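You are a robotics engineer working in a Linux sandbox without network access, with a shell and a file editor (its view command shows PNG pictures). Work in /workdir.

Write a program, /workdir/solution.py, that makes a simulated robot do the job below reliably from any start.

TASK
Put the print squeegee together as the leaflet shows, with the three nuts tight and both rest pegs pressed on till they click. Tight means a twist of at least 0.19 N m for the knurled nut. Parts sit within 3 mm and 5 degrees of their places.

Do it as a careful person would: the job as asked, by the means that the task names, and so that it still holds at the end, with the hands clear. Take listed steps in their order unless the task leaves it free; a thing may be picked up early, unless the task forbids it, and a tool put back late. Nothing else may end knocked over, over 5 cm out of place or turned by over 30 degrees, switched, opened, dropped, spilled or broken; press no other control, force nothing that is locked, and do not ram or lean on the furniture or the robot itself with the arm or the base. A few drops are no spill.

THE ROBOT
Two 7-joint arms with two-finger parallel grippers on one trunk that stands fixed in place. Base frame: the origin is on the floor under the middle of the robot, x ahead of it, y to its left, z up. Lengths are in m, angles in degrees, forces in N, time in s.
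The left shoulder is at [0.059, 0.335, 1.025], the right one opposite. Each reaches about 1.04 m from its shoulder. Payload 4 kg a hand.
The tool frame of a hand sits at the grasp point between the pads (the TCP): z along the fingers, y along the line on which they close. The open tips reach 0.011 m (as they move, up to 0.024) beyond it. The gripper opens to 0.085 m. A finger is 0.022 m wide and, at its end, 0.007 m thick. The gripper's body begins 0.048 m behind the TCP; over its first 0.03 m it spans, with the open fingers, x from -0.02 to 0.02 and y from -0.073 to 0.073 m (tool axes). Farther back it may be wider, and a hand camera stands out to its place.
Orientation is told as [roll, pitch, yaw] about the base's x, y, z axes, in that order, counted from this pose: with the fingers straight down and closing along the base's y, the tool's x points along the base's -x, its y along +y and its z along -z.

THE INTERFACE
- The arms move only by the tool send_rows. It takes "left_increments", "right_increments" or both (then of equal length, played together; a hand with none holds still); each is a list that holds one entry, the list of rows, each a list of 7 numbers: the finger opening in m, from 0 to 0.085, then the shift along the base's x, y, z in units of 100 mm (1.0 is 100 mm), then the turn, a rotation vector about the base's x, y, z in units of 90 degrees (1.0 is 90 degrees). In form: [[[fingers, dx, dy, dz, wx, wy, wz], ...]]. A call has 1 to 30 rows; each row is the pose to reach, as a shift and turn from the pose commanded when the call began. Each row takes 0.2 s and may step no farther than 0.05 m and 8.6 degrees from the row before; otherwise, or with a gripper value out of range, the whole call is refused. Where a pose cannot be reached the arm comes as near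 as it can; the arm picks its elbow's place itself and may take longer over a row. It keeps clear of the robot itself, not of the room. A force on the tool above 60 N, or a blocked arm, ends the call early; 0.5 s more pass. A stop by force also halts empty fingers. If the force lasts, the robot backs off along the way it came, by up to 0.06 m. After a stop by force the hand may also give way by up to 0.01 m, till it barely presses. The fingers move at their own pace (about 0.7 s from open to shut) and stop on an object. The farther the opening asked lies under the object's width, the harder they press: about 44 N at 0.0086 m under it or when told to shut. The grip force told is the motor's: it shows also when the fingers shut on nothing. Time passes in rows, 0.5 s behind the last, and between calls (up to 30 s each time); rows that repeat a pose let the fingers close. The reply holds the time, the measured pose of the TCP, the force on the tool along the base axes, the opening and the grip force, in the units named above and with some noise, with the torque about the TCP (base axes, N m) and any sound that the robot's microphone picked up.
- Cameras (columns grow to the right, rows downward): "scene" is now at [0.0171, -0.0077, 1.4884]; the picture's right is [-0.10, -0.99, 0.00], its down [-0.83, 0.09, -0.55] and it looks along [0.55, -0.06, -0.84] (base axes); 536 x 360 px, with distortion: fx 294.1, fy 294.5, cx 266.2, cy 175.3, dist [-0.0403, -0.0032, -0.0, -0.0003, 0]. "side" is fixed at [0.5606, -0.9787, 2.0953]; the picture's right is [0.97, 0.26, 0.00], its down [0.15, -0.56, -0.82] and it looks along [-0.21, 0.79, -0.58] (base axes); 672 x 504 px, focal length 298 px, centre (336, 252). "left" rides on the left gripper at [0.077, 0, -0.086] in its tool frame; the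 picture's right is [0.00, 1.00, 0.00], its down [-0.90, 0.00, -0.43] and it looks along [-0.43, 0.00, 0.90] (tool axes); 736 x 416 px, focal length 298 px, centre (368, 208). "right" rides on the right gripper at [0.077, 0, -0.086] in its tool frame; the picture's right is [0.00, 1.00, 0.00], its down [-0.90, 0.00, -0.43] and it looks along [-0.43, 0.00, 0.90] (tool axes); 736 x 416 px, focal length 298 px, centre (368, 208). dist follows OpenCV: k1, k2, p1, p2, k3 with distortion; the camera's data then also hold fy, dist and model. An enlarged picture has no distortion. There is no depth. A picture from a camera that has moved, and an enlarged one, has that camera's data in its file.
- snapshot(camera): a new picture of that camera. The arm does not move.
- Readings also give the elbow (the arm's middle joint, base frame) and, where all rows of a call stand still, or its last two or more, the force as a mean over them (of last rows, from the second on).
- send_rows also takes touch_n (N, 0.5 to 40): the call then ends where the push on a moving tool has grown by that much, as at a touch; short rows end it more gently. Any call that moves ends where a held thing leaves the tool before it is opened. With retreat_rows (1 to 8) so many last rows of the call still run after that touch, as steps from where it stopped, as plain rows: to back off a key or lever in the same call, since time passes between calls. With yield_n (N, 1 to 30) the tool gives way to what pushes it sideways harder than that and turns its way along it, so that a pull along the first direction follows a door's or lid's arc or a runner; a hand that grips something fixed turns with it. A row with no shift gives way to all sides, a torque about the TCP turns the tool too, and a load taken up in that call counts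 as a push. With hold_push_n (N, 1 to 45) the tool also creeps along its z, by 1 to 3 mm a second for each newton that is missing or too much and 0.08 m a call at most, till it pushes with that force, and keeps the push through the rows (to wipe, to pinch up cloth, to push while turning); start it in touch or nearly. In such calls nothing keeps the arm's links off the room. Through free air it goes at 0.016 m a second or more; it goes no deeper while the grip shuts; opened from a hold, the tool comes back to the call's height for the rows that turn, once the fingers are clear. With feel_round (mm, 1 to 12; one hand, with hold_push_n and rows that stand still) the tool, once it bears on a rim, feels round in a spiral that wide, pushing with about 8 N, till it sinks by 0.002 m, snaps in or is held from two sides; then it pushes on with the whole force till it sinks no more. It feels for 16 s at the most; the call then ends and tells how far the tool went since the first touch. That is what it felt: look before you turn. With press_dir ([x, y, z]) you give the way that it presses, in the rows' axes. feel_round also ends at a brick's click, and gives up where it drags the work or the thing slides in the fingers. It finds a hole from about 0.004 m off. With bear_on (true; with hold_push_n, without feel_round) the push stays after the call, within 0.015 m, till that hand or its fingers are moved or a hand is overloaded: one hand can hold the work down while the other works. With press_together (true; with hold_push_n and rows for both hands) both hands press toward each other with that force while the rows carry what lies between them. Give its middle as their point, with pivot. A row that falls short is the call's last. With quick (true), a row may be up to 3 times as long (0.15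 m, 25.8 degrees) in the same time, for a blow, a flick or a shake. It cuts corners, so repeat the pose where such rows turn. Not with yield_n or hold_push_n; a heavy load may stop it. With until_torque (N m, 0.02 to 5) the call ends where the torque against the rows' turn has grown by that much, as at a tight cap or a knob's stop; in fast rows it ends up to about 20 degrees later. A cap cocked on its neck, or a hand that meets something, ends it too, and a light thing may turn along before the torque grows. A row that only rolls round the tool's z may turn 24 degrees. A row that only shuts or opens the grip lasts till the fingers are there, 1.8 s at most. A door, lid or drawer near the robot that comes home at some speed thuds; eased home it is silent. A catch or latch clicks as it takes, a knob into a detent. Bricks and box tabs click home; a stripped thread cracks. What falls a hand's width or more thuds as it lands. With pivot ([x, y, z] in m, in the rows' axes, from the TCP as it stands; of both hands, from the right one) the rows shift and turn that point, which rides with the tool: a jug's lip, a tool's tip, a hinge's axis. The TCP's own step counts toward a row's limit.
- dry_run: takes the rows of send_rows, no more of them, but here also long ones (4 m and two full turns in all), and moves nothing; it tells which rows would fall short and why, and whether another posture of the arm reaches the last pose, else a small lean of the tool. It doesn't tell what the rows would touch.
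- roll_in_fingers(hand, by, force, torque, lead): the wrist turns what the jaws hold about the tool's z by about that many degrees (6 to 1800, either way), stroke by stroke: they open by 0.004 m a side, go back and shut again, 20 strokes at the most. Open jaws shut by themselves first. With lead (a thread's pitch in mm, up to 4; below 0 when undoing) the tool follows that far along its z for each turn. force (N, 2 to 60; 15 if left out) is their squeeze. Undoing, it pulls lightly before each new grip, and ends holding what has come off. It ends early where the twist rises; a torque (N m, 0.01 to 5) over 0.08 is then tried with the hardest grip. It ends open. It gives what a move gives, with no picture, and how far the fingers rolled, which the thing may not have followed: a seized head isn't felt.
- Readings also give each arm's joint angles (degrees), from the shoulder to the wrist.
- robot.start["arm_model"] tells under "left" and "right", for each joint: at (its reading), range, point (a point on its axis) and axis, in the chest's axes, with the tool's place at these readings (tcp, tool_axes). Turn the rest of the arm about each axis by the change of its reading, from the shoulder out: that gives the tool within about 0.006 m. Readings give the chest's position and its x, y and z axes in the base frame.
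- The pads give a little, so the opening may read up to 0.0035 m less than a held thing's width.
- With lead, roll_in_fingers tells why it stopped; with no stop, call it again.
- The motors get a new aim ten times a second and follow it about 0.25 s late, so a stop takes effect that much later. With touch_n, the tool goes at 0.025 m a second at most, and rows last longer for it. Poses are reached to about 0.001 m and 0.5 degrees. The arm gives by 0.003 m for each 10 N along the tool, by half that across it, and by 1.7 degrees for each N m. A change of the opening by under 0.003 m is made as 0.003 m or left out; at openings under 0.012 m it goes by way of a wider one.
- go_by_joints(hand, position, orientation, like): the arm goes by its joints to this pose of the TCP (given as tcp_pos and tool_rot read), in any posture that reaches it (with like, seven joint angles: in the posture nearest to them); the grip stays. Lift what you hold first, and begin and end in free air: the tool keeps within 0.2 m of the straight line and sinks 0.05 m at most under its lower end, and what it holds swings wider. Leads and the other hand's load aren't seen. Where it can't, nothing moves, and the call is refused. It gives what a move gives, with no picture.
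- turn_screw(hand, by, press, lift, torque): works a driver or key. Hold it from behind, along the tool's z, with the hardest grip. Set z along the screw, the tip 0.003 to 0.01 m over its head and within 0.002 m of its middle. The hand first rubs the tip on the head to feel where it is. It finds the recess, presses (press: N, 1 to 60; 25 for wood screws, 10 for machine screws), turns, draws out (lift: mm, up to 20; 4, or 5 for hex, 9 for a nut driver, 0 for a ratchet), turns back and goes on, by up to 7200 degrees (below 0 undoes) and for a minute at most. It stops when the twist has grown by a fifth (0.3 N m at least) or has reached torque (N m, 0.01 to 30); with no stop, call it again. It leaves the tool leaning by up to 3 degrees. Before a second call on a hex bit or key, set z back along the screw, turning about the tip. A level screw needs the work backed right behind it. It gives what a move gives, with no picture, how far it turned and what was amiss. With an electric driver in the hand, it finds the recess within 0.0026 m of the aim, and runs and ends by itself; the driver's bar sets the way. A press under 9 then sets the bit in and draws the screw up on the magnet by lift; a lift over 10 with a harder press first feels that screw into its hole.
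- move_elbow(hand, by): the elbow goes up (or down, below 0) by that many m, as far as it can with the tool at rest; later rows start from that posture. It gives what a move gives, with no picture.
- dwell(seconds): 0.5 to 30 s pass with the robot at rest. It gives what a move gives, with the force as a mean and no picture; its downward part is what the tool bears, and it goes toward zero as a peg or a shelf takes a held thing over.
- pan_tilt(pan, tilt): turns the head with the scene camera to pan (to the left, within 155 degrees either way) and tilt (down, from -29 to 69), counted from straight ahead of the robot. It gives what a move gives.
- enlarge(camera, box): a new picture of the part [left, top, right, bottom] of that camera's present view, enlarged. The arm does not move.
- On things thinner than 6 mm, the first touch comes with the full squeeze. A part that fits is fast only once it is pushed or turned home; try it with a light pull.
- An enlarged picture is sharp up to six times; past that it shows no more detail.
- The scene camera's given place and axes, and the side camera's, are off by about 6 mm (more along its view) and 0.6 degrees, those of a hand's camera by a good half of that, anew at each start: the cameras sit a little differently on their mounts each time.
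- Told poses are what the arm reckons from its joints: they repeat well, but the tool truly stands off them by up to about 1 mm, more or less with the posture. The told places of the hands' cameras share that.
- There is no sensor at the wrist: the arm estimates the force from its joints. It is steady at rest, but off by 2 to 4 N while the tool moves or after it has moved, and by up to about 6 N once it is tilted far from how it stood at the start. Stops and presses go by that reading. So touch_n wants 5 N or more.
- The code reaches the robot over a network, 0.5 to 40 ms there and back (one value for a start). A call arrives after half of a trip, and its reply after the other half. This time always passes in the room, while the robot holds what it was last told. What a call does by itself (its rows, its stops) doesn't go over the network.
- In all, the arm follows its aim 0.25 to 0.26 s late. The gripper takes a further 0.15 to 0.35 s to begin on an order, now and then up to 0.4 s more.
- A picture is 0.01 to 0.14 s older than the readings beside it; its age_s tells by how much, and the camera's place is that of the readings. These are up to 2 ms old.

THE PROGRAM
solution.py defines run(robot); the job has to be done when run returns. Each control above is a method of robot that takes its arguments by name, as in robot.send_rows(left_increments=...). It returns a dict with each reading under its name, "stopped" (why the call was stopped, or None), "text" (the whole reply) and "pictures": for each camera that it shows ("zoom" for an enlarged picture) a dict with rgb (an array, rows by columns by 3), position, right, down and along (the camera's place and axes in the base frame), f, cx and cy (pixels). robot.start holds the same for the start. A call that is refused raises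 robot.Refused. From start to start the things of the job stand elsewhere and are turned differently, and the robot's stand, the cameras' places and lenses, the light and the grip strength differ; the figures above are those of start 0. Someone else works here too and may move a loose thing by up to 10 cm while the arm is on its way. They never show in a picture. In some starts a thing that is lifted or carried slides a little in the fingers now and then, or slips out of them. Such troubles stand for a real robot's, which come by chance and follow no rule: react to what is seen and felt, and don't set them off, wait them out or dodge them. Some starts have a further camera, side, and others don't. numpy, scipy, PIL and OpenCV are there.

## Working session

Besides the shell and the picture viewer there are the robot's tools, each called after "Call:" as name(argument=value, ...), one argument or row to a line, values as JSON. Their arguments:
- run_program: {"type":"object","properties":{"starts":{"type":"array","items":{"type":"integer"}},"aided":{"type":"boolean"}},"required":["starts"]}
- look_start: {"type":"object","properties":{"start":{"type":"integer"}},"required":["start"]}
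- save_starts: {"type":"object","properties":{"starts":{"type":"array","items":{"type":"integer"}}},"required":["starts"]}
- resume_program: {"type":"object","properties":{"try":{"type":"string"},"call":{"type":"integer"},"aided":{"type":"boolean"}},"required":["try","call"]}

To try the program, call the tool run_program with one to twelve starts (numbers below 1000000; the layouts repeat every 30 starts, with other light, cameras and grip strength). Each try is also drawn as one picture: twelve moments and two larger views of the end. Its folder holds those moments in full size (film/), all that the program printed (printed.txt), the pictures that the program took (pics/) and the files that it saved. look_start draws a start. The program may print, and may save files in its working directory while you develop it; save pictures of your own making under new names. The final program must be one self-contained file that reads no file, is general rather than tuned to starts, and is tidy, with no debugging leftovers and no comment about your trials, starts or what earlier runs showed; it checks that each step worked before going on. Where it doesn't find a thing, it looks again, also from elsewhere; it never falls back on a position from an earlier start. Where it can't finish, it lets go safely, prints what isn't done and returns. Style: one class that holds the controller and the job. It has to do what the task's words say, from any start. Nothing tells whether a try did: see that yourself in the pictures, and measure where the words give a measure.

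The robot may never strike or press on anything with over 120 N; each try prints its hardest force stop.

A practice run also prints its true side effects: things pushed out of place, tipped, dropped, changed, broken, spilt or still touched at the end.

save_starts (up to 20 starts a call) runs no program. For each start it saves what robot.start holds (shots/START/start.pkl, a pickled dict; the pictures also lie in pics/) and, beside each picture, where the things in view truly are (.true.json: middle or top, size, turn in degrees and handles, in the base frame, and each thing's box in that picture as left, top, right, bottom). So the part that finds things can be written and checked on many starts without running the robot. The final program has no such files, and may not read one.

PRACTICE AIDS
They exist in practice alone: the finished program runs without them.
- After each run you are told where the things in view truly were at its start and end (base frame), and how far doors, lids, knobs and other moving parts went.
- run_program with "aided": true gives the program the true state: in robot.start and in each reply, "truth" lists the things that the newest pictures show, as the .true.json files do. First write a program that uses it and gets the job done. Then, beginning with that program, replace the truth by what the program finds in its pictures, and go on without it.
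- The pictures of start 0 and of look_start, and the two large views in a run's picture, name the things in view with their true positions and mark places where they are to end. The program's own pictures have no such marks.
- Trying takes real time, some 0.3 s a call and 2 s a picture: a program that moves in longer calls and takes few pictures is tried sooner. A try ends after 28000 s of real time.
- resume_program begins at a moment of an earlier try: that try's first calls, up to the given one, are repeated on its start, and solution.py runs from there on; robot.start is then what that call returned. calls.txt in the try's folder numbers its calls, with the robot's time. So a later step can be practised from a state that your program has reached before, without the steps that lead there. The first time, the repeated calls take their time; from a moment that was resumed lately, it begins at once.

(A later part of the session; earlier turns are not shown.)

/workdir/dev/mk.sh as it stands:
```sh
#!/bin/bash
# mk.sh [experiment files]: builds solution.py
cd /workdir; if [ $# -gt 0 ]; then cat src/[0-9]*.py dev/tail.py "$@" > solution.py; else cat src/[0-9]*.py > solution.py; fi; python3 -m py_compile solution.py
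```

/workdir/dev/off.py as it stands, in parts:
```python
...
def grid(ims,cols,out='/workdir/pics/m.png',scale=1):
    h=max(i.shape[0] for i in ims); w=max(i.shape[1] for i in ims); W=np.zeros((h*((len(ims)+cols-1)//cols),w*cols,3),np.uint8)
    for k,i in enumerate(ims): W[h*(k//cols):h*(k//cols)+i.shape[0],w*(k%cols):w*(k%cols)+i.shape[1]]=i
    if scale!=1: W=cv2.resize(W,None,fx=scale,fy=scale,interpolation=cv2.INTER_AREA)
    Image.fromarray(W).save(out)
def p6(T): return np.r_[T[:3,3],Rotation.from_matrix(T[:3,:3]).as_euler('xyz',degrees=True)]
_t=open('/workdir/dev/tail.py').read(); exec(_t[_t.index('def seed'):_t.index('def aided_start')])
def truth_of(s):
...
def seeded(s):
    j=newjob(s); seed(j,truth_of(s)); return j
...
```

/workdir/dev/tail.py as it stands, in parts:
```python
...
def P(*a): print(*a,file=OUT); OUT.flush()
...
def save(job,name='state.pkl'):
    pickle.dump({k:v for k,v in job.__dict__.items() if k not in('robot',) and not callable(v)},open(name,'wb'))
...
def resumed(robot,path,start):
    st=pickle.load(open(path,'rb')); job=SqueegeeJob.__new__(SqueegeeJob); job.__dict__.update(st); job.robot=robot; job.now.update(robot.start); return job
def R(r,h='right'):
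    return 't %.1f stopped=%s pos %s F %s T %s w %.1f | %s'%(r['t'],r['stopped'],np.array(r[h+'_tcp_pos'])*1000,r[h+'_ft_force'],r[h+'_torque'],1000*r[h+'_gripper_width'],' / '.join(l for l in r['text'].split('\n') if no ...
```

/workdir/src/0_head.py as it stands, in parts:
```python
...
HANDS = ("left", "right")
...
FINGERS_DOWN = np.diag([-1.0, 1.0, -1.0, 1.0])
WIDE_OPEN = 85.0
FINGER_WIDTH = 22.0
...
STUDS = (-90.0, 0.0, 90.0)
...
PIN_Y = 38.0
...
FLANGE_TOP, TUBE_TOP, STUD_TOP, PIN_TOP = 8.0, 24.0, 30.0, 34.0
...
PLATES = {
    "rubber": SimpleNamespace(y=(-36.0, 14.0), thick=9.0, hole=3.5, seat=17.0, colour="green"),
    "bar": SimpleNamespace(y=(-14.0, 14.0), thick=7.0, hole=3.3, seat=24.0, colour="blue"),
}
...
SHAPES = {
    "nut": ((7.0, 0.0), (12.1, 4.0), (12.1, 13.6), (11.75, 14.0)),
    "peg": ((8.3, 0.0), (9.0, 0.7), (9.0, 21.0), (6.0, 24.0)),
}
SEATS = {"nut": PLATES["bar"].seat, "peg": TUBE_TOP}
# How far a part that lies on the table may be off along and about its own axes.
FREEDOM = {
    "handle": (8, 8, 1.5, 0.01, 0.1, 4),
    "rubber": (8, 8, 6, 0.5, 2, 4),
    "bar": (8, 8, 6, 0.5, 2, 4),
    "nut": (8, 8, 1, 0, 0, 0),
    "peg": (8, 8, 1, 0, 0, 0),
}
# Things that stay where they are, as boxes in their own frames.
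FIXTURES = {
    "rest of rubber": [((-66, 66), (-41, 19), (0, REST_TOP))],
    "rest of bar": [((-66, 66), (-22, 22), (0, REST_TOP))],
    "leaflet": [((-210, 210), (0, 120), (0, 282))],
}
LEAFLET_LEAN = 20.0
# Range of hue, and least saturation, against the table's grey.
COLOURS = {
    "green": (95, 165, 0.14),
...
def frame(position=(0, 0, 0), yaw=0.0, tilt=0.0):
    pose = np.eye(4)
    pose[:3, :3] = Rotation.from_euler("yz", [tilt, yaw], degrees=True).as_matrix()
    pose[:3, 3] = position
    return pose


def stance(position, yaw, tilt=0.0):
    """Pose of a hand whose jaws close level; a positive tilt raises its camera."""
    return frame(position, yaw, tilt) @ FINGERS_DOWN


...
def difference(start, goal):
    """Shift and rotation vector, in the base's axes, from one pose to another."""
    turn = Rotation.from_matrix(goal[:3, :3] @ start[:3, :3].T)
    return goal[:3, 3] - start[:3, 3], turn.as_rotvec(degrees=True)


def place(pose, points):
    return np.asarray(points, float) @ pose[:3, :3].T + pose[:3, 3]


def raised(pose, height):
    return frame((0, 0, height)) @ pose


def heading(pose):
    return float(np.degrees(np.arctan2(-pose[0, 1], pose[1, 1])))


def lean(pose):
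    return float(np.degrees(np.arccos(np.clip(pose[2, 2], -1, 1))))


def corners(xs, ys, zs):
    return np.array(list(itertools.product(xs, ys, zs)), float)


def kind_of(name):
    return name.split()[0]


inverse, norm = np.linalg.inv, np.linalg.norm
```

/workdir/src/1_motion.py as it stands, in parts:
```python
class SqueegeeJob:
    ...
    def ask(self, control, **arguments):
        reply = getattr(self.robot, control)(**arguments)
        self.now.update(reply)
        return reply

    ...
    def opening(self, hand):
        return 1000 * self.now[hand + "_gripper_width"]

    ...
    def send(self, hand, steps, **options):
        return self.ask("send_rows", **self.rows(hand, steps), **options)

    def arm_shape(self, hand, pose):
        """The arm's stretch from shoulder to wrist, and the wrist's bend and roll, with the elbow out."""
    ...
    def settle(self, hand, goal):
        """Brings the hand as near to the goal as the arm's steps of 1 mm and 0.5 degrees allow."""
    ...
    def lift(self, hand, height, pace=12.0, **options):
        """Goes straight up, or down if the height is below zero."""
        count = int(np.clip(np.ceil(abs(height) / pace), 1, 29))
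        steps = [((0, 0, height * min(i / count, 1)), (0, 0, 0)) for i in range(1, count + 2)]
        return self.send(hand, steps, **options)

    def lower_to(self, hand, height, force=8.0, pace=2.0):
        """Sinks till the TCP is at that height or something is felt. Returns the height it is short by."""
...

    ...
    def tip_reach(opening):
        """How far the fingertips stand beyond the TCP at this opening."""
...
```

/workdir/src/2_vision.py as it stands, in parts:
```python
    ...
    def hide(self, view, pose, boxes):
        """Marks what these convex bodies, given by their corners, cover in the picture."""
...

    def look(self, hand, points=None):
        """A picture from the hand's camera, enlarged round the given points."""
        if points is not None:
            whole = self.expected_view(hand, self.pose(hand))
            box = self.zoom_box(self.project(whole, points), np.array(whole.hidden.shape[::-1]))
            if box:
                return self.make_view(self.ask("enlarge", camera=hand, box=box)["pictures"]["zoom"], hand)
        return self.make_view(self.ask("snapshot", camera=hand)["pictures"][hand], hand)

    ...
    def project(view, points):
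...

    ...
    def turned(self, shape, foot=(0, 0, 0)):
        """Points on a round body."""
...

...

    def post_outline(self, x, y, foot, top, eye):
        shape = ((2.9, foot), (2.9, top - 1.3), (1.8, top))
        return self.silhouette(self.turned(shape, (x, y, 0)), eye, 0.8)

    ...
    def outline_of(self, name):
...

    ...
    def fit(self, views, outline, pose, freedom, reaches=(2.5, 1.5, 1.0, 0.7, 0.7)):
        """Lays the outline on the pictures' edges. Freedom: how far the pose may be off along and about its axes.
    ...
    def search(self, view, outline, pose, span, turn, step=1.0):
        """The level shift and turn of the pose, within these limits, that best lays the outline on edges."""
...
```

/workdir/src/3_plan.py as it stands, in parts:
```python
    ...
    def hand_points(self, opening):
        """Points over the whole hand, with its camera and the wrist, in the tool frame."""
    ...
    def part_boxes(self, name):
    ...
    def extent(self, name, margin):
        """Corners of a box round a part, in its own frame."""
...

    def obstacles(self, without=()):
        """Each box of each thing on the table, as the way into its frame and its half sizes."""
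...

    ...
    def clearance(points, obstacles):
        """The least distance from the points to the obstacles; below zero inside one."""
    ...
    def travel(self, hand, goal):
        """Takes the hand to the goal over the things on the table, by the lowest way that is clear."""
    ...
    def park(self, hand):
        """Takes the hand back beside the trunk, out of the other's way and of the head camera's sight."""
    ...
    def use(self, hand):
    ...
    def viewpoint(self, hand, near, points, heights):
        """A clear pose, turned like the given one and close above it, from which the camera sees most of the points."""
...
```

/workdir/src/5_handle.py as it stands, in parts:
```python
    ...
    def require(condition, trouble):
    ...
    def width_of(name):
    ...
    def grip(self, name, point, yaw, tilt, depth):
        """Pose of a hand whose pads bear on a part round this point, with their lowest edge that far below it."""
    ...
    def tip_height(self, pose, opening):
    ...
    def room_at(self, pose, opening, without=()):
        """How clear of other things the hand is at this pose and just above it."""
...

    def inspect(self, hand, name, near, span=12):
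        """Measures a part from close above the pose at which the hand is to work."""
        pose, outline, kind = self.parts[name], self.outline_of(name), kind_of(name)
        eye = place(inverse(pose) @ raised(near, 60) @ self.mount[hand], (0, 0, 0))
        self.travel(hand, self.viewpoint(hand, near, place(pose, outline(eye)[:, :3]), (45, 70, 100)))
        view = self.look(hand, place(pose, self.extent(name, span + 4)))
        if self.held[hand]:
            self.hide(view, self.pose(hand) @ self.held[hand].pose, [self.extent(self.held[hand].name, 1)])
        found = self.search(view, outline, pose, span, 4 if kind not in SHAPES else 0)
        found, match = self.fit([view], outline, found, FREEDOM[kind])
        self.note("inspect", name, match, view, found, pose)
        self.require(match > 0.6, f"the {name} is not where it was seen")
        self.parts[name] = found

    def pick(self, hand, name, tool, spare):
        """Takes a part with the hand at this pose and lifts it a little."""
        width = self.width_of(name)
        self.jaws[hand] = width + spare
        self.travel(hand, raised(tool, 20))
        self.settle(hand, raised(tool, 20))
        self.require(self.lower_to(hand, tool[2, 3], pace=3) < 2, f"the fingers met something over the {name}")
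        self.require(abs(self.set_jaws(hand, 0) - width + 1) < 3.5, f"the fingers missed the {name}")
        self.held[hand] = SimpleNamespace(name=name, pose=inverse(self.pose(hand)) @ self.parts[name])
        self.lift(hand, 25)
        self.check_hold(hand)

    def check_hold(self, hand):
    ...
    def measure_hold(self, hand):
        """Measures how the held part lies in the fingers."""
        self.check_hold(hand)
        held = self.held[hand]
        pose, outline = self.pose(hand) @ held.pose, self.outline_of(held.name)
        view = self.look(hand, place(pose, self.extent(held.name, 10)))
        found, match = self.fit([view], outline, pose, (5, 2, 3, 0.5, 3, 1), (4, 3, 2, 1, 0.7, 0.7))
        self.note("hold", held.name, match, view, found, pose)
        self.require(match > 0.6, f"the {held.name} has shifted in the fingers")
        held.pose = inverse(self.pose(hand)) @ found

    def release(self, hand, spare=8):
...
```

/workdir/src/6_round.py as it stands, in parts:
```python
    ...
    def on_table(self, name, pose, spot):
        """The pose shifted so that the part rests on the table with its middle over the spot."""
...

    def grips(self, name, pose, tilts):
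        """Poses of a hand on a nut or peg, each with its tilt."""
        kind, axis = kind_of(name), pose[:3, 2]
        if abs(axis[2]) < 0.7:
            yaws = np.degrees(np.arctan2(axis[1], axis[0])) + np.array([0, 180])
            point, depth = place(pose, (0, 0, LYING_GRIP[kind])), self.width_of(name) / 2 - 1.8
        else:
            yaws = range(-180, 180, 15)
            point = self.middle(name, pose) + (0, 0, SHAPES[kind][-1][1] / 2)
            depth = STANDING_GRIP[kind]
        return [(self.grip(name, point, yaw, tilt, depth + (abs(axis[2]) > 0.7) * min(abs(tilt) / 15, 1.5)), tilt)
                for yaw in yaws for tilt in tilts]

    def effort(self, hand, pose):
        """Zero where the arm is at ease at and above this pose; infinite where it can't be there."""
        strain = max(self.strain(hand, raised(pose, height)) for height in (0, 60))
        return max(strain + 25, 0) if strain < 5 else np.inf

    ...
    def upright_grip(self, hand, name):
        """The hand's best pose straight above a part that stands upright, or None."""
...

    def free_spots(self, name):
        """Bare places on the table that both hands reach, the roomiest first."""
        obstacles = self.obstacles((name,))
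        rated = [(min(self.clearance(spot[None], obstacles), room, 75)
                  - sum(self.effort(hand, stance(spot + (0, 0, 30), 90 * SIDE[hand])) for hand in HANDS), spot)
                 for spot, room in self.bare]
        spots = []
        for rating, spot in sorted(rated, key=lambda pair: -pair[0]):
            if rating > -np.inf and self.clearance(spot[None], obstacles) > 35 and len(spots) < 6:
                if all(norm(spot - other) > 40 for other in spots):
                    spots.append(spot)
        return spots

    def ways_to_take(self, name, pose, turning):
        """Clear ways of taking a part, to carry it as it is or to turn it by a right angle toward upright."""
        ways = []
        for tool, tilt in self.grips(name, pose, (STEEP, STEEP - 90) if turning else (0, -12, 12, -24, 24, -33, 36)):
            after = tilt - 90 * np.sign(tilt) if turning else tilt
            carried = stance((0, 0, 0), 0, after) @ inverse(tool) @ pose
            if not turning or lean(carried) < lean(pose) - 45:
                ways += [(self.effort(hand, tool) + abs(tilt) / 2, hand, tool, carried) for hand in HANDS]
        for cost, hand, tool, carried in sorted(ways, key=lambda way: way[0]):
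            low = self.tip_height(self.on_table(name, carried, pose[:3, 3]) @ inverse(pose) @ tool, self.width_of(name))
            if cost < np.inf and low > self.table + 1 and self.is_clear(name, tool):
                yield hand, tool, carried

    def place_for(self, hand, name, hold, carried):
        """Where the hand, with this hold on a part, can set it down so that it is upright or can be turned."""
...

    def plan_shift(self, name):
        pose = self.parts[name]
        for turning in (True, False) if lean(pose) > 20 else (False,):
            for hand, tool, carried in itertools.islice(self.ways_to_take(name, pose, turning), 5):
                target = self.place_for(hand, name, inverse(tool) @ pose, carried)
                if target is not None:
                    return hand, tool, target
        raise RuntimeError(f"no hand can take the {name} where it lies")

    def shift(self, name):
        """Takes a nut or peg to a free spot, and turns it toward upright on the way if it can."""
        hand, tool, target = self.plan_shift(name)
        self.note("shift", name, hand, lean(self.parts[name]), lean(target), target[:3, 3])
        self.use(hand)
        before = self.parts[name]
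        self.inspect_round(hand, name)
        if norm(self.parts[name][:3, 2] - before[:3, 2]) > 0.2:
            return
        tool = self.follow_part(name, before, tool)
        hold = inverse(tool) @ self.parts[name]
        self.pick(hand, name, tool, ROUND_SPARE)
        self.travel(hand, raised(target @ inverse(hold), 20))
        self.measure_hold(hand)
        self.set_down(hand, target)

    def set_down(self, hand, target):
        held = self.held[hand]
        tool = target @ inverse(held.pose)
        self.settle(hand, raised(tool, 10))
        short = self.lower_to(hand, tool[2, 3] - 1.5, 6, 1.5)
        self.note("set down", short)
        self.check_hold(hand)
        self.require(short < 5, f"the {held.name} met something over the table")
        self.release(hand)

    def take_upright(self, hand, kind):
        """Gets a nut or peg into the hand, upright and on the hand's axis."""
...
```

```bash
cd /workdir && python3 - <<'EOF'
p='src/6_round.py'; s=open(p).read()
a=s.index("    def plan_shift"); b=s.index("    def set_down")
s=s[:a]+'''    def plan_shift(self, name, hands):
        pose = self.parts[name]
        for turning in (True, False) if lean(pose) > 20 else (False,):
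            for hand, tool, carried in itertools.islice(self.ways_to_take(name, pose, turning, hands), 5):
                target = self.place_for(hand, name, inverse(tool) @ pose, carried)
                if target is not None:
                    return hand, tool, target
        raise RuntimeError(f"no hand can take the {name} where it lies")

    def shift(self, name):
        """Takes a nut or peg to a free spot, and turns it toward upright on the way if it can."""
        nearest = min(HANDS, key=lambda hand: norm(self.parts[name][:3, 3] - self.shoulder[hand]))
        self.inspect_round(nearest, name)
        hand, tool, target = self.plan_shift(name, HANDS)
        if hand != nearest:
            self.inspect_round(hand, name)
            hand, tool, target = self.plan_shift(name, (hand,))
        self.note("shift", name, hand, lean(self.parts[name]), lean(target), target[:3, 3])
        self.pick(hand, name, tool, ROUND_SPARE)
        self.set_down(hand, target)

'''+s[b:]
s=s.replace('''        held = self.held[hand]
        tool = target @ inverse(held.pose)
        self.settle(hand, raised(tool, 10))
''','''        held = self.held[hand]
        self.travel(hand, raised(target @ inverse(held.pose), 20))
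        self.measure_hold(hand)
        tool = target @ inverse(held.pose)
        self.settle(hand, raised(tool, 10))
''')
s=s.replace("def ways_to_take(self, name, pose, turning):","def ways_to_take(self, name, pose, turning, hands=HANDS):").replace("hand, tool, carried) for hand in HANDS]","hand, tool, carried) for hand in hands]")
s=s.replace('''            self.use(hand)
            self.inspect_round(hand, name)
            tool''','''            self.inspect_round(hand, name)
            tool''')
s=s.replace('''    def grips(self''','''    def close_view(self, hand, point):
        """A clear pose of the hand that shows a point from near by and from well above."""
        options = []
        for yaw, tilt, distance in itertools.product(range(-180, 180, 30), (-25, -10, 5, 25, 40), (150, 190)):
            pose = stance((0, 0, 0), yaw, tilt)
            pose[:3, 3] = point - place(pose @ self.mount[hand], (0, -0.2 * distance, distance))
            swing = self.arm_shape(hand, pose)[2] / 10
            options.append((self.effort(hand, pose) + abs(tilt) + distance / 3 + abs(swing), pose))
        for cost, pose in sorted(options, key=lambda option: option[0]):
            if cost < np.inf and self.room_at(pose, WIDE_OPEN) > 12:
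                return pose
        raise RuntimeError("there is no room for a close look")

    def coverage(self, view, mask, kind, pose):
        """The share of a round part's outline that the mask fills, and the share of the mask that it takes."""
        drawn = np.zeros_like(mask)
        cv2.fillConvexPoly(drawn, cv2.convexHull(
            self.project(view, place(pose, self.turned(SHAPES[kind]))).astype(np.int32)), 1)
        both = np.count_nonzero(drawn & mask)
        return both / max(np.count_nonzero(drawn), 1), both / max(np.count_nonzero(mask), 1)

    def inspect_round(self, hand, name):
        """Measures where a nut or peg is, and whether it stands, lies or is upside down."""
        kind, middle, outline = kind_of(name), self.middle(name, self.parts[name]), self.outline_of(name)
        self.use(hand)
        self.jaws[hand] = WIDE_OPEN
        self.travel(hand, self.close_view(hand, middle))
        view = self.look(hand, middle + corners((-32, 32), (-32, 32), (0,)))
        patches = [patch for patch in self.patches(view, COLOUR_OF[kind], middle[2])
                   if patch.area > 150 and norm(patch.middle - middle) < 25]
        self.require(patches, f"the {name} is not where it was seen")
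        patch = min(patches, key=lambda patch: norm(patch.middle - middle))
        mask = cv2.fillConvexPoly(np.zeros_like(view.hidden), cv2.convexHull(patch.contour), 1)
        lying = [self.on_table(name, frame(yaw=yaw, tilt=90), patch.middle) for yaw in range(0, 360, 15)]
        lying.sort(key=lambda pose: -sum(self.coverage(view, mask, kind, pose)))
        fits = [self.fit([view], outline, pose, (1, 8, 8, 20, 1, 0)) for pose in lying[:6]]
        for tilt in (0, 180):
            pose = self.search(view, outline, self.on_table(name, frame(tilt=tilt), patch.middle), 13, 0)
            fits.append(self.fit([view], outline, pose, (8, 8, 1, 0, 0, 0)))
        found, match = max(fits, key=lambda fit: fit[1] + sum(self.coverage(view, mask, kind, fit[0])))
        self.note("inspect", name, match, view, found, self.parts[name])
        self.note("   fits", np.array([(fit[1], sum(self.coverage(view, mask, kind, fit[0]))) for fit in fits]).T.round(2).tolist())
        self.require(match > 0.55, f"the {name} is hard to make out")
        self.parts[name] = found

    def grips(self''')
open(p,'w').write(s)

p='src/0_head.py'; s=open(p).read()
s=s.replace('''    "nut": (8, 8, 1, 0, 0, 0),
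    "peg": (8, 8, 1, 0, 0, 0),
''','')
s=s.replace('''SEATS = {''','''STANDING_GRIP = {"nut": 10.5, "peg": 17.0}  # fingertips below the top
LYING_GRIP = {"nut": 12.5, "peg": 14.0}  # middle of the pads from the open end
ROUND_SPARE = 11.0
STEEP = 54.0
SEATS = {''')
s=s.replace('''    "leaflet": [((-210, 210), (0, 120), (0, 282))],
''','''    "leaflet": [((-210, 210), (0, 120), (0, 282))],
    "turning hand": [((-r, r), (-r, r), z) for r, z in ((30, (0, 40)), (55, (40, 70)), (75, (70, 100)),
                                                        (102, (100, 200)), (60, (200, 450)))],
''')
s=s.replace(', colour="green"','').replace(', colour="blue"','')
s=s.replace('''COLOURS = {''','''COLOUR_OF = {"rubber": "green", "bar": "blue", "nut": "brass", "peg": "red"}
COLOURS = {''')
open(p,'w').write(s)

p='src/5_handle.py'; s=open(p).read()
s=s.replace('''    def inspect(self, hand, name, near, span=12):
        """Measures a part from close above the pose at which the hand is to work."""
        pose, outline, kind = self.parts[name], self.outline_of(name), kind_of(name)
        eye = place(inverse(pose) @ raised(near, 60) @ self.mount[hand], (0, 0, 0))
        self.travel(hand, self.viewpoint(hand, near, place(pose, outline(eye)[:, :3]), (45, 70, 100)))
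        view = self.look(hand, place(pose, self.extent(name, span + 4)))
        if self.held[hand]:
            self.hide(view, self.pose(hand) @ self.held[hand].pose, [self.extent(self.held[hand].name, 1)])
        found = self.search(view, outline, pose, span, 4 if kind not in SHAPES else 0)
        found, match = self.fit([view], outline, found, FREEDOM[kind])
''','''    def look_past(self, hand, points):
        """A picture of these points in which the part in the hand is marked as hiding them."""
        view = self.look(hand, points)
        if self.held[hand]:
            self.hide(view, self.pose(hand) @ self.held[hand].pose, [self.extent(self.held[hand].name, 1)])
        return view

    def inspect(self, hand, name, near, span=12, focus=None):
        """Measures the handle or a plate from close above the pose at which the hand is to work."""
        pose, outline = self.parts[name], self.outline_of(name)
        marks = outline(place(inverse(pose) @ raised(near, 60) @ self.mount[hand], (0, 0, 0)))[:, :3]
        if focus is not None:
            marks = np.vstack([marks, np.repeat(focus, len(marks) // 4, axis=0)])
        self.travel(hand, self.viewpoint(hand, near, place(pose, marks), (45, 70, 100)))
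        view = self.look_past(hand, place(pose, self.extent(name, span + 4)))
        found, match = self.fit([view], outline, self.search(view, outline, pose, span, 4), FREEDOM[name])
''')
s=s.replace('''        self.held[hand] = SimpleNamespace(name=name, pose=inverse(self.pose(hand)) @ self.parts[name])
''','''        hold = inverse(self.pose(hand)) @ self.parts[name]
        if kind_of(name) in SHAPES:
            hold = hold @ frame(yaw=np.degrees(np.arctan2(-hold[1, 0], hold[1, 1])))
        self.held[hand] = SimpleNamespace(name=name, pose=hold)
''')
s=s.replace('''        found, match = self.fit([view], outline, pose, (5, 2, 3, 0.5, 3, 1), (4, 3, 2, 1, 0.7, 0.7))
''','''        freedom = (5, 2, 3, 0.5, 3, 1) if held.name in PLATES else (4, 2, 3, 0.5, 5, 0)
        found, match = self.fit([view], outline, pose, freedom, (4, 3, 2, 1, 0.7, 0.7))
''')
open(p,'w').write(s)

p='src/2_vision.py'; s=open(p).read()
s=s.replace('''        if points is not None:
            whole''','''        self.ask("dwell", seconds=0.5)
        if points is not None:
            whole''')
open(p,'w').write(s)
EOF
cat > src/7_fit.py <<'EOF'
    # ---------------------------------------------------------------- the nuts and pegs

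    def upright_pose(self, hand, point, roll):
        """The hand's pose, straight down with its TCP over a point, at about this roll of the wrist."""
        poses = [stance(point, yaw) for yaw in range(-180, 180, 15)]
        return min(poses, key=lambda pose: abs(self.arm_shape(hand, pose)[2] - roll))

    def post_effort(self, hand, x, y):
        return self.effort(hand, self.upright_pose(hand, place(self.parts["handle"], (x, y, 55)), 0))

    def bring_over(self, hand, x, y, top, roll):
        """Brings the held nut or peg just above a stud or pin. Returns the TCP's height over the part's foot."""
        held = self.held[hand]
        yaw = heading(self.upright_pose(hand, place(self.parts["handle"], (x, y, 55)), roll))

        def over(gap):
            tool = stance(place(self.parts["handle"], (x, y, top + gap)), yaw)
            return tool @ frame(-held.pose[:3, 3])

        focus = corners((x - 9, x + 9), (y - 9, y + 9), (TUBE_TOP, top))
        self.inspect(hand, "handle", over(0), focus=focus)
        view = self.look_past(hand, place(self.parts["handle"], focus))
        outline = lambda eye: self.post_outline(x, y, TUBE_TOP, top, eye, 0.35)
        found, match = self.fit([view], outline, self.parts["handle"], (1, 1, 0, 0, 0, 0), (1.2, 0.8, 0.5))
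        self.note("inspect", "handle", match, view, found, self.parts["handle"])
        if match > 0.6:
            self.parts["handle"] = found
        self.travel(hand, over(10))
        self.measure_hold(hand)
        self.require(lean(stance((0, 0, 0), 0) @ held.pose) < 5 and norm(held.pose[:2, 3]) < 3,
                     f"the {held.name} sits askew in the fingers")
        self.settle(hand, over(5))
        self.note("aim", difference(self.pose(hand), over(5)), "hold", held.pose[:3, 3], np.array(self.arm_shape(hand, self.pose(hand))), self.now[hand + "_joint angles"])
        return held.pose[2, 3]

    def plan_hold(self, holder, x):
        """Pose in which the other hand bears on the handle, clear of the hand that turns the nut on this stud."""
        handle, body = self.parts["handle"], self.hand_points(0)
        turning = handle @ frame((x, 0, SEATS["nut"]))
        swept = [(inverse(turning @ frame(np.mean(box, axis=1))), np.ptp(box, axis=1) / 2)
                 for box in FIXTURES["turning hand"]]
        options = []
        for spot, yaw, tilt in itertools.product((-112, -80, -10, 10, 80, 112), range(-180, 180, 15), (-38, -28, 28, 45)):
            pose = stance(place(handle, (spot, 36, TUBE_TOP)), yaw, tilt)
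            pose = pose @ frame((np.sign(tilt) * FINGER_WIDTH / 2, 0, -self.tip_reach(0)))
            if abs(spot - x) > 90 and self.effort(holder, pose) < np.inf:
                room = min(self.clearance(place(pose, body), swept), 55)
                options.append((self.effort(holder, pose) - room + abs(tilt) / 5, room, pose))
        for _, room, pose in sorted(options, key=lambda option: option[0]):
            if room > 20 and self.room_at(raised(pose, 6), 0) > 4:
                return pose
        return None

    def plan_nut(self, x):
        """The hand that turns the nut on this stud, and the one that holds the handle meanwhile; or None."""
        for worker, holder in sorted((HANDS, HANDS[::-1]), key=lambda pair: self.post_effort(pair[0], x, 0)):
            if self.post_effort(worker, x, 0) < np.inf and self.plan_hold(holder, x) is not None:
                return worker, holder
        return None

    def hold_handle(self, holder, x):
        pose = self.plan_hold(holder, x)
        self.require(pose is not None, "no hand can hold the handle")
        self.parts["turning hand"] = self.parts["handle"] @ frame((x, 0, SEATS["nut"]))
        self.jaws[holder] = 0
        self.travel(holder, raised(pose, 18))
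        self.settle(holder, raised(pose, 18))
        short = self.lower_to(holder, pose[2, 3] - 6, 6)
        self.note("hold at", short - 6, np.array(self.arm_shape(holder, self.pose(holder))))
        self.require(abs(short - 6) < 4.5, "the fingers did not find the handle's top")
        self.send(holder, [((0, 0, 0), (0, 0, 0))] * 5, hold_push_n=12, press_dir=[0, 0, -1], bear_on=True)

    def fit_nut(self, x):
        worker, holder = self.plan_nut(x)
        name = self.take_upright(worker, "nut")
        above = self.bring_over(worker, x, 0, STUD_TOP, 100)
        table = self.parts["handle"][2, 3]
        short = self.lower_to(worker, table + STUD_TOP + above - 4, 6, 1)
        self.note("on stud", short - 4, self.now[worker + "_ft_force"])
        self.check_hold(worker)
        reply = self.ask("roll_in_fingers", hand=worker, by=360, lead=1.0)
        self.note("roll", R(reply, worker), self.now[worker + "_joint angles"])
        self.jaws[worker], self.held[worker] = self.opening(worker), None
        del self.parts[name]
        self.hold_handle(holder, x)
        self.note("held", self.now[holder + "_ft_force"], self.now[worker + "_ft_force"], TR(self, worker))
        for _ in range(6):
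            reply = self.ask("roll_in_fingers", hand=worker, by=1080, lead=1.0, torque=0.25)
            self.note("roll", R(reply, worker), self.now[worker + "_joint angles"], self.now[holder + "_ft_force"], TR(self, worker))
            if reply["stopped"]:
                break
        for tq in EXTRA:
            reply = self.ask("roll_in_fingers", hand=worker, by=90, lead=1.0, torque=tq)
            self.note("roll", tq, R(reply, worker), TR(self, worker))
        self.jaws[worker] = self.opening(worker)
        self.lift(holder, 30)
        self.park(holder)
        del self.parts["turning hand"]
        self.lift(worker, 35)
        self.fitted.append(("nut", x))

    def fit_peg(self, x):
        hand = min(HANDS, key=lambda hand: self.post_effort(hand, x, PIN_Y))
        name = self.take_upright(hand, "peg")
        above = self.bring_over(hand, x, PIN_Y, PIN_TOP, 0)
        table = self.parts["handle"][2, 3]
        for force in (6, 12, 20, 30):
            short = self.lower_to(hand, table + TUBE_TOP + above - 6, force, 1)
            self.note("on pin", force, short - 6, R(self.now, hand))
        self.release(hand)
        del self.parts[name]
        self.fitted.append(("peg", x))

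EOF
python3 - <<'EOF'
p='/workdir/src/2_vision.py'; s=open(p).read()
s=s.replace("def post_outline(self, x, y, foot, top, eye):","def post_outline(self, x, y, foot, top, eye, spacing=0.8):").replace("(x, y, 0)), eye, 0.8)","(x, y, 0)), eye, spacing)")
open(p,'w').write(s)
p='/workdir/dev/tail.py'; s=open(p).read()
s=s.replace("def aided_start","""    from scipy.spatial import Delaunay
    pts=np.vstack([place(T,job.extent(n,0))[:,:2] for n,T in job.parts.items() if n!='leaflet']+[[(380,0),(480,100),(450,-100)]]); D=Delaunay(pts)
    job.bare=[(s,60) for s in corners(range(300,800,15),range(-300,300,15),[740]) if D.find_simplex(s[:2])>=0]
def aided_start""")
s+='''
EXTRA=()
def TR(job,h): return [(t['name'][:10],t['centre'],t['yaw']) for t in job.ask('snapshot',camera=h).get('truth',[]) if t['name'] in('knurled nut','squeegee handle','rest peg') and t['centre'][2]>0.755]
'''
open(p,'w').write(s)
EOF
cat > dev/t3.py <<'EOF'
exec(open('/workdir/dev/off.py').read())
import time
for s in range(20):
    j=seeded(s); o=[]; t=time.time()
    for n in PLATES: del j.parts[n]; j.fitted.append(n)
    for x in STUDS:
        p=j.plan_nut(x); o.append('-' if p is None else p[0][0])
    H=j.parts['handle']
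    for n in [n for n in j.parts if kind_of(n) in SHAPES]:
        q=place(inverse(H),j.middle(n,j.parts[n])); flag='!' if abs(q[0])<140 and -55<q[1]<0 else ''
        o.append('| '+n[0]+flag+' '+''.join(h[0] for h in HANDS if j.upright_grip(h,n) is not None))
        try: h,tool,tg=j.plan_shift(n,HANDS); o.append('%s t%.0f>%.0f'%(h[0],p6(tool@FINGERS_DOWN)[4],lean(tg)))
        except RuntimeError as e: o.append('FAIL')
    print(s,*o,'%.1fs'%(time.time()-t))
EOF
python3 dev/t3.py
```

```text
0 l r r | n r r t0>0 | n r r t0>0 | n  r t24>0 | p  FAIL | p  FAIL 15.0s
1 l l r | n  r t12>0 | n r r t0>0 | n  r t12>0 | p  FAIL | p  FAIL 13.4s
2 l l r | n r r t0>0 | n r r t0>0 | n  r t24>0 | p  FAIL | p  FAIL 14.2s
3 r l l | n r r t0>0 | n r r t0>0 | n r r t12>0 | p  FAIL | p  FAIL 16.6s
4 - l l | n r r t0>0 | n  r t12>0 | n lr l t0>0 | p  FAIL | p!  FAIL 8.9s
5 l l r | n r r t0>0 | n  r t36>0 | n  r t12>0 | p  FAIL | p  FAIL 16.5s
6 l r r | n lr l t0>0 | n  r t24>0 | n  r t12>0 | p  FAIL | p  FAIL 9.3s
7 l l r | n r r t12>0 | n  r t24>0 | n r r t0>0 | p  FAIL | p  FAIL 15.8s
8 l r r | n  r t-33>0 | n r r t0>0 | n  r t24>0 | p  FAIL | p  FAIL 15.7s
9 l r r | n  r t24>0 | n r r t0>0 | n r r t0>0 | p  FAIL | p  FAIL 16.6s
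10 l r r | n  r t24>0 | n r r t0>0 | n r r t0>0 | p  FAIL | p  FAIL 15.7s
11 l l r | n r r t12>0 | n r r t0>0 | n r r t0>0 | p  FAIL | p!  FAIL 9.2s
12 l l r | n  l t-33>0 | n lr r t0>0 | n r r t0>0 | p  FAIL | p  FAIL 17.6s
13 l r r | n r r t0>0 | n r r t0>0 | n r r t12>0 | p  FAIL | p  FAIL 16.1s
14 l l r | n lr l t0>0 | n  r t24>0 | n  r t12>0 | p  FAIL | p  FAIL 6.9s
15 l r - | n  r t24>0 | n r r t0>0 | n  r t12>0 | p  FAIL | p  FAIL 15.8s
16 l r r | n r r t0>0 | n r r t0>0 | n lr l t0>0 | p  FAIL | p  FAIL 17.3s
17 l r r | n r r t12>0 | n r r t0>0 | n  r t24>0 | p  FAIL | p  FAIL 15.3s
18 l r r | n r r t0>0 | n r r t12>0 | n r r t0>0 | p  FAIL | p  FAIL 9.9s
19 l r r | n  r t24>0 | n r r t0>0 | n r r t0>0 | p  FAIL | p  FAIL 16.4s
```

```bash
cd /workdir && cat > dev/t4.py <<'EOF'
exec(open('/workdir/dev/off.py').read())
j=seeded(0)
for n in PLATES: del j.parts[n]; j.fitted.append(n)
n='peg 0'; pose=j.parts[n]; print(p6(pose),pose[:3,2],j.free_spots(n))
for tool,tilt in j.grips(n,pose,(54,-36)):
    after=tilt-90*np.sign(tilt); carried=stance((0,0,0),0,after)@inverse(tool)@pose
    put=j.on_table(n,carried,pose[:3,3])@inverse(pose)@tool
    print(tilt,round(heading(tool)),lean(carried),[np.round(j.arm_shape(h,tool)) for h in HANDS],j.tip_height(tool,18),j.tip_height(put,18),place(tool,j.hand_points(29))[:,2].min(),place(put,j.hand_points(29))[:,2].min(),j.room_at(tool,29,(n,)))
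EOF
python3 dev/t4.py
```

```text
[442. 115. 749. -90.  90.   0.] [0. 1. 0.] [array([390., -15., 740.]), array([405.,  30., 740.]), array([420., -60., 740.]), array([420.,  75., 740.]), array([435., -15., 740.]), array([435., 120., 740.])]
54 90 1.2074182697257333e-06 [array([ 395.,   18., -104.]), array([ 824.,  131., -142.])] 741.8 738.7293026366888 741.7493939858306 738.9225149897784 100.0
-36 90 179.99999914622634 [array([551.,  98.,  -1.]), array([472.,  22., 178.])] 741.8 734.541047936628 741.9932123530897 734.4904419224587 65.536995935962
54 -90 179.99999879258172 [array([609., 115., 177.]), array([ 442.,    4., -116.])] 741.8 734.7293026366887 741.7493939858306 734.9225149897783 41.9220408504629
-36 -90 8.537736462515939e-07 [array([384.,  22., 140.]), array([758., 120.,  36.])] 741.8 738.541047936628 741.9932123530897 738.4904419224587 100.0<sys>:0: UserWarning: Gimbal lock detected. Setting third angle to zero since it is not possible to uniquely determine all angles.
```

```bash
cd /workdir && python3 - <<'EOF'
p='src/6_round.py'; s=open(p).read()
a=s.index("    def grips(self"); b=s.index("    def effort")
s=s[:a]+'''    def grips(self, name, pose, tilts):
        """Poses of a hand on a nut or peg, each with its tilt."""
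        kind, axis = kind_of(name), pose[:3, 2]
        height, found = SHAPES[kind][-1][1], []
        for tilt in tilts:
            if abs(axis[2]) < 0.7:
                yaws = np.degrees(np.arctan2(axis[1], axis[0])) + np.array([0, 180])
                point = place(pose, (0, 0, TURNING_GRIP if tilt in TURNING_TILTS else height / 2))
                depth = self.width_of(name) / 2 - 1.8
            else:
                yaws = range(-180, 180, 15)
                point = self.middle(name, pose) + (0, 0, height / 2)
                depth = STANDING_GRIP[kind] + min(abs(tilt) / 15, 1.5)
            found += [(self.grip(name, point, yaw, tilt, depth), tilt) for yaw in yaws]
        return found

'''+s[b:]
s=s.replace("(STEEP, STEEP - 90) if turning else (0, -12, 12, -24, 24, -33, 36)","TURNING_TILTS if turning else (0, -12, 12, -24, 24, -33, 36, 45)")
a=s.index("    def free_spots(self"); b=s.index("    def ways_to_take")
s=s[:a]+'''    def free_spots(self, name):
        """Bare places on the table that both hands reach, the best first."""
        places, room = self.bare
        for into, half in self.obstacles((name,)):
            room = np.minimum(room, norm(np.maximum(np.abs(place(into, places)) - half, 0), axis=1))
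        far = np.max([norm((places - self.shoulder[hand])[:, :2], axis=1) for hand in HANDS], axis=0)
        rating = np.minimum(room, 70) - np.abs(far - 590) / 8
        spots = []
        for index in np.argsort(-rating):
            if room[index] > 32 and far[index] < 690 and all(norm(places[index] - spot) > 40 for spot in spots):
                spots.append(places[index])
        return spots[:6]

'''+s[b:]
open(p,'w').write(s)
p='src/0_head.py'; s=open(p).read()
s=s.replace('LYING_GRIP = {"nut": 12.5, "peg": 14.0}  # middle of the pads from the open end\n','TURNING_GRIP = 18.5  # middle of the pads from the open end of a lying part\n').replace("STEEP = 54.0","TURNING_TILTS = (54, -36)  # of the hand, before and after it turns a part by a right angle")
open(p,'w').write(s)
p='dev/tail.py'; s=open(p).read()
s=s.replace("job.bare=[(s,60) for s in corners(range(300,800,15),range(-300,300,15),[740]) if D.find_simplex(s[:2])>=0]","g=corners(range(300,800,15),range(-300,300,15),[740]); g=g[D.find_simplex(g[:,:2])>=0]; job.bare=(g,np.full(len(g),70.))")
open(p,'w').write(s)
EOF
python3 dev/t3.py 2>&1 | sed 's/| n[^|]*//g'
```

```text
0 l r r | p  l t-36>0 | p  r t0>90 1.7s
1 l l r | p  l t-36>0 | p  l t-36>0 1.4s
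2 l l r | p  r t-36>0 | p  r t-36>0 1.6s
3 r l l | p  r t-36>0 | p  r t-36>0 2.1s
4 - l l | p  r t-36>0 | p!  FAIL 1.9s
5 l l r | p  l t0>90 | p  l t-36>0 1.6s
6 l r r | p  FAIL | p  r t-36>0 2.0s
7 l l r | p  r t-36>0 | p  l t-36>0 1.9s
8 l r r | p  r t-36>0 | p  l t-36>0 1.5s
9 l r r | p  r t-36>0 | p  l t-36>0 2.0s
10 l r r | p  l t0>90 | p  r t-36>0 2.0s
11 l l r | p  l t-36>0 | p!  FAIL 2.4s
12 l l r | p  r t-36>0 | p  r t-36>0 2.2s
13 l r r | p  l t0>90 | p  r t-36>0 2.3s
14 l l r | p  r t-36>0 | p  FAIL 1.9s
15 l r - | p  r t-36>0 | p  l t-36>0 1.3s
16 l r r | p  r t-36>0 | p  r t-36>0 2.3s
17 l r r | p  r t-36>0 | p  l t-36>0 1.7s
18 l r r | p  r t-36>0 | p  FAIL 2.0s
19 l r r | p  r t-36>0 | p  l t-36>0 1.6s
```

```bash
cd /workdir && cat > dev/t4.py <<'EOF'
exec(open('/workdir/dev/off.py').read())
ims=[]
for s,n in ((4,'peg 1'),(6,'peg 0'),(11,'peg 1'),(14,'peg 1'),(18,'peg 1'),(15,'peg 0')):
    j=seeded(s); im=np.full((330,330,3),255,np.uint8)
    for m in j.parts:
        for b in j.part_boxes(m):
            q=place(j.parts[m],b); px=np.c_[165-q[:,1]*.55,330-(q[:,0]-300)*.55].astype(np.int32); cv2.polylines(im,[cv2.convexHull(px)],True,(255,0,0) if m==n else (0,0,0))
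    for m in PLATES: del j.parts[m]; j.fitted.append(m)
    H=j.parts['handle']; print(s,'in handle frame',place(inverse(H),j.middle(n,j.parts[n])),'axis',(inverse(H)@j.parts[n])[:3,2],[round(j.room_at(t,29,(n,)),1) for t,_ in j.grips(n,j.parts[n],(0,))])
    cv2.putText(im,str(s),(5,20),0,.6,(0,0,255)); ims.append(im)
grid(ims,3)
EOF
python3 dev/t4.py
```

```text
4 in handle frame [ -6.56 -49.13   9.  ] axis [0.34 0.94 0.  ] [np.float64(-3.2), np.float64(-3.2)]
6 in handle frame [-109.7   -55.17    9.  ] axis [0.91 0.42 0.  ] [np.float64(-3.2), np.float64(-3.2)]
11 in handle frame [-70.89 -48.22   9.  ] axis [0.44 0.9  0.  ] [np.float64(-3.2), np.float64(-3.2)]
14 in handle frame [ 47.44 -56.91   9.  ] axis [0.72 0.69 0.  ] [np.float64(-2.9), np.float64(-2.9)]
18 in handle frame [-31.26 -56.51   9.  ] axis [ 0.98 -0.19  0.  ] [np.float64(-3.2), np.float64(-3.2)]
15 in handle frame [-161.22  -38.17    9.  ] axis [0.96 0.29 0.  ] [np.float64(24.5), np.float64(24.5)]
```

View /workdir/pics/m.png

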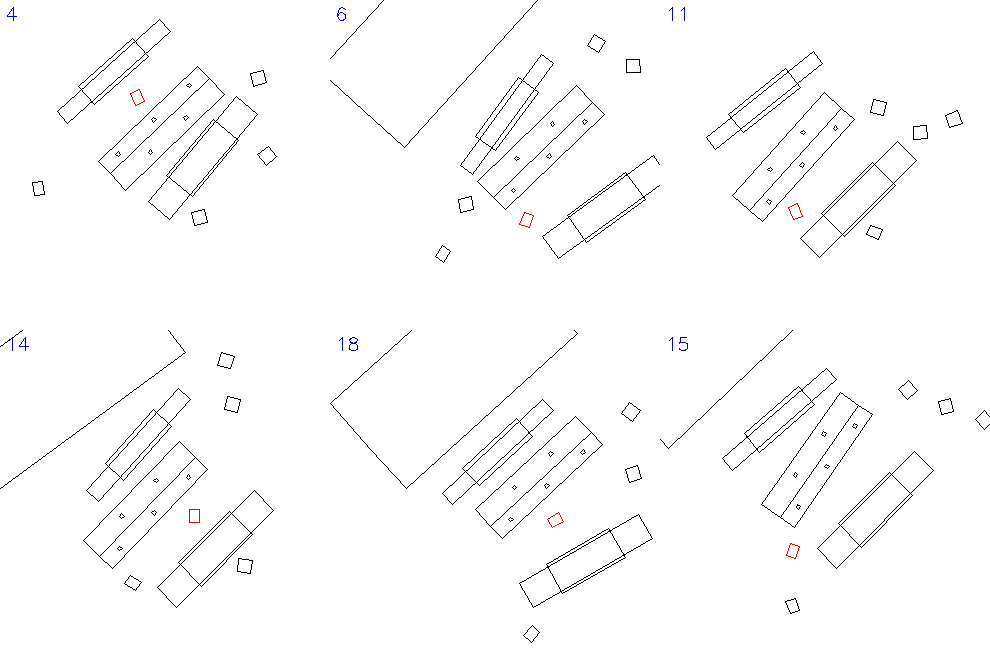

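```bash
cd /workdir && cat > dev/e8.py <<'EOF'
EXTRA=(0.35,0.5)
def run(robot):
    job=resumed(robot,'/workdir/runs/010_start0/state.pkl',0)
    g=corners(range(400,600,15),range(-60,150,15),[740]); job.bare=(g,np.full(len(g),70.))
    try:
        job.fit_nut(90.); save(job,'s1.pkl')
        job.fit_peg(-45.); save(job,'s2.pkl')
        P(TR(job,'left'))
    except Exception: P(traceback.format_exc())
EOF
dev/mk.sh dev/e8.py
```

```text
(no output)
```

Call:
resume_program(
  try="010_start0",
  call=88,
  aided=true,
)

```text
start 0: the program ran to its end; ended at 418 s after 68 calls; force stops 0; side effects: none; picture: runs/017_start0/film.png
truly, at the start (base frame, m): squeegee handle middle [0.66, -0.077, 0.757], turned -44.0 degrees; squeegee rubber middle [0.524, -0.142, 0.756], turned -43.0 degrees; clamp bar middle [0.668, 0.048, 0.755], turned -38.0 degrees; knurled nut middle [0.646, -0.25, 0.747], turned 61.0 degrees; knurled nut middle [0.643, -0.168, 0.747], turned 134.0 degrees; knurled nut middle [0.815, -0.095, 0.747], turned 164.0 degrees; rest peg middle [0.442, 0.127, 0.749], turned 90.0 degrees; rest peg middle [0.544, 0.028, 0.749], turned -83.0 degrees; batten rest middle [0.524, -0.142, 0.746], turned -43.0 degrees; batten rest middle [0.668, 0.048, 0.746], turned -38.0 degrees
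truly, at the end (base frame, m): squeegee handle middle [0.66, -0.08, 0.757], turned -45.0 degrees; squeegee rubber middle [0.637, -0.103, 0.752], turned -45.0 degrees; clamp bar middle [0.645, -0.095, 0.76], turned -45.0 degrees; knurled nut middle [0.709, -0.159, 0.771], turned -25.0 degrees; knurled nut middle [0.643, -0.168, 0.747], turned 134.0 degrees; knurled nut middle [0.815, -0.095, 0.747], turned 164.0 degrees; rest peg middle [0.415, 0.136, 0.752], turned -119.0 degrees; rest peg middle [0.544, 0.028, 0.749], turned -83.0 degrees; batten rest middle [0.668, 0.048, 0.746], turned -38.0 degrees; batten rest middle [0.524, -0.142, 0.746], turned -44.0 degrees
```

```bash
cd /workdir && cat runs/017_*/out.txt | cut -c1-420
```

```text
 132.7 v00_inspect_nut0.jpg match 0.99 change [  0.15  -0.86  -0.23  -0.     0.   -61.  ] at [ 646.83 -250.28  739.77   -0.      0.     -0.  ]
 132.7    fits [[0.57, 0.49, 0.48, 0.44, 0.44, 0.32, 0.99, 0.97], [1.72, 1.72, 1.72, 1.71, 1.72, 1.7, 1.96, 1.93]]
 144.5 v01_inspect_handle.jpg match 0.95 change [-0.37  1.37  0.74 -0.    0.03 -0.63] at [646.49 -91.77 739.65   0.     0.02 -44.11]
 145.8 v02_inspect_handle.jpg match 0.90 change [-0.38 -0.26 -0.    0.    0.   -0.  ] at [646.03 -91.69 739.65   0.     0.02 -44.11]
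 149.0 v03_hold_nut0.jpg match 0.96 change [0.37 0.59 0.33 0.01 0.21 0.  ] at [ 710.99 -154.71  779.9     0.21    0.61  -44.6 ]
 151.9 aim [ 0.53  0.2   0.51 -0.28 -0.28  0.1 ] hold [-0.34  0.83 27.2 ] [682.5  81.9  99.4] [7.7, 65.3, -22.4, 45.0, 20.9, 72.7, 110.9]
 154.4 on stud -0.54 [2.8, -1.2, 1.9]
 176.7 roll t 176.7 stopped=None pos [ 709.8 -154.7  795.8] F [-0.8, -1.5, 2.7] T [0.15, -0.17, -0.16] w 36.0 | fingers rolled: 360.0 / strokes: 3 [18.5, 64.0, 11.0, 45.7, -10.8, 71.4, -55.3]
 183.8 hold at 0.04 [505.07  65.51 101.92]
 185.3 held [-2.5, 3.0, 13.6] [-0.9, 0.4, 2.8] [('squeegee h', [0.66, -0.077, 0.757], -44.0), ('knurled nu', [0.71, -0.155, 0.775], 150.0)]
 247.6 roll t 247.6 stopped=None pos [ 709.9 -156.4  794. ] F [2.3, 1.1, 1.8] T [-0.15, 0.31, 0.01] w 36.0 | fingers rolled: 830.0 / strokes: 6 [24.8, 64.9, 29.8, 47.9, -28.5, 72.2, -157.4] [-1.1, 2.2, 12.4] [('squeegee h', [0.66, -0.079, 0.757], -45.0), ('knurled nu', [0.709, -0.157, 0.773], 40.0)]
 325.4 roll t 325.4 stopped=the twist at the wrist rose to the torque asked for pos [ 710.1 -157.4  793.2] F [-1.5, -0.6, 2.1] T [0.08, -0.19, -0.04] w 36.4 | fingers rolled: 758.0 / strokes: 7 / stopped: the twist at the wrist rose to the torque asked for [12.3, 64.6, -6.8, 45.0, 6.0, 71.1, 18.0] [-1.7, 1.6, 12.9] [('squeegee h', [0.661, -0.079, 0.757], -45.0), ('knurled nu', [0.71, -0.157, 0.771], -10.0)]
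 338.1 roll 0.35 t 338.1 stopped=the twist at the wrist rose to the torque asked for pos [ 710.2 -157.6  793. ] F [0.0, -1.5, 1.1] T [0.19, 0.17, -0.06] w 36.4 | fingers rolled: 1.0 / strokes: 2 / stopped: the twist at the wrist rose to the torque asked for [('squeegee h', [0.661, -0.079, 0.757], -45.0), ('knurled nu', [0.71, -0.158, 0.771], -19.0)]
 356.6 roll 0.5 t 356.6 stopped=None pos [ 708.6 -157.7  791.9] F [0.5, -0.7, 1.5] T [0.17, 0.14, -0.13] w 36.4 | fingers rolled: 90.0 / strokes: 3 [('squeegee h', [0.66, -0.08, 0.757], -45.0), ('knurled nu', [0.709, -0.159, 0.771], -25.0)]
 373.3 v04_inspect_peg0.jpg match 1.00 change [ 0.03 -0.87 -1.22 -0.2   0.3  -0.04] at [ 442.87  113.78  748.97 -172.6    89.7   -82.4 ]
 373.3    fits [[1.0, 0.83, 1.0, 1.0, 0.83, 0.83, 0.56, 0.5], [1.98, 1.95, 1.98, 1.98, 1.95, 1.95, 1.69, 1.7]]
 373.3 shift peg 0 left 90.3 0.3 [415.03 135.05 740.04]
 391.5 v05_hold_peg0.jpg match 0.99 change [ 0.43  0.28  0.36 -0.05 -1.49  0.  ] at [ 415.32  134.21  760.17   -0.04   -1.39 -119.82]
 395.9 set down 0.69
 410.6 v06_inspect_peg0.jpg match 0.99 change [ -1.5   -0.48   0.31  -0.2    0.27 119.77] at [415.68 136.39 739.55  -0.     0.     0.  ]
 410.6    fits [[0.22, 0.21, 0.23, 0.25, 0.21, 0.27, 0.99, 0.99], [1.67, 1.68, 1.68, 1.67, 1.67, 1.67, 1.98, 1.94]]
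Traceback (most recent call last):
  File "solution.py", line 1200, in run
    job.fit_peg(-45.); save(job,'s2.pkl')
    ~~~~~~~~~~~^^^^^^
  File "solution.py", line 1137, in fit_peg
    name = self.take_upright(hand, "peg")
  File "solution.py", line 1030, in take_upright
    self.pick(hand, name, tool, ROUND_SPARE)
    ~~~~~~~~~^^^^^^^^^^^^^^^^^^^^^^^^^^^^^^^
  File "solution.py", line 766, in pick
    self.require(self.lower_to(hand, tool[2, 3], pace=3) < 2, f"the fingers met something over the {name}")
    ~~~~~~~~~~~~^^^^^^^^^^^^^^^^^^^^^^^^^^^^^^^^^^^^^^^^^^^^^^^^^^^^^^^^^^^^^^^^^^^^^^^^^^^^^^^^^^^^^^^^^^^
  File "solution.py", line 716, in require
    raise RuntimeError(trouble)
RuntimeError: the fingers met something over the peg 0
```

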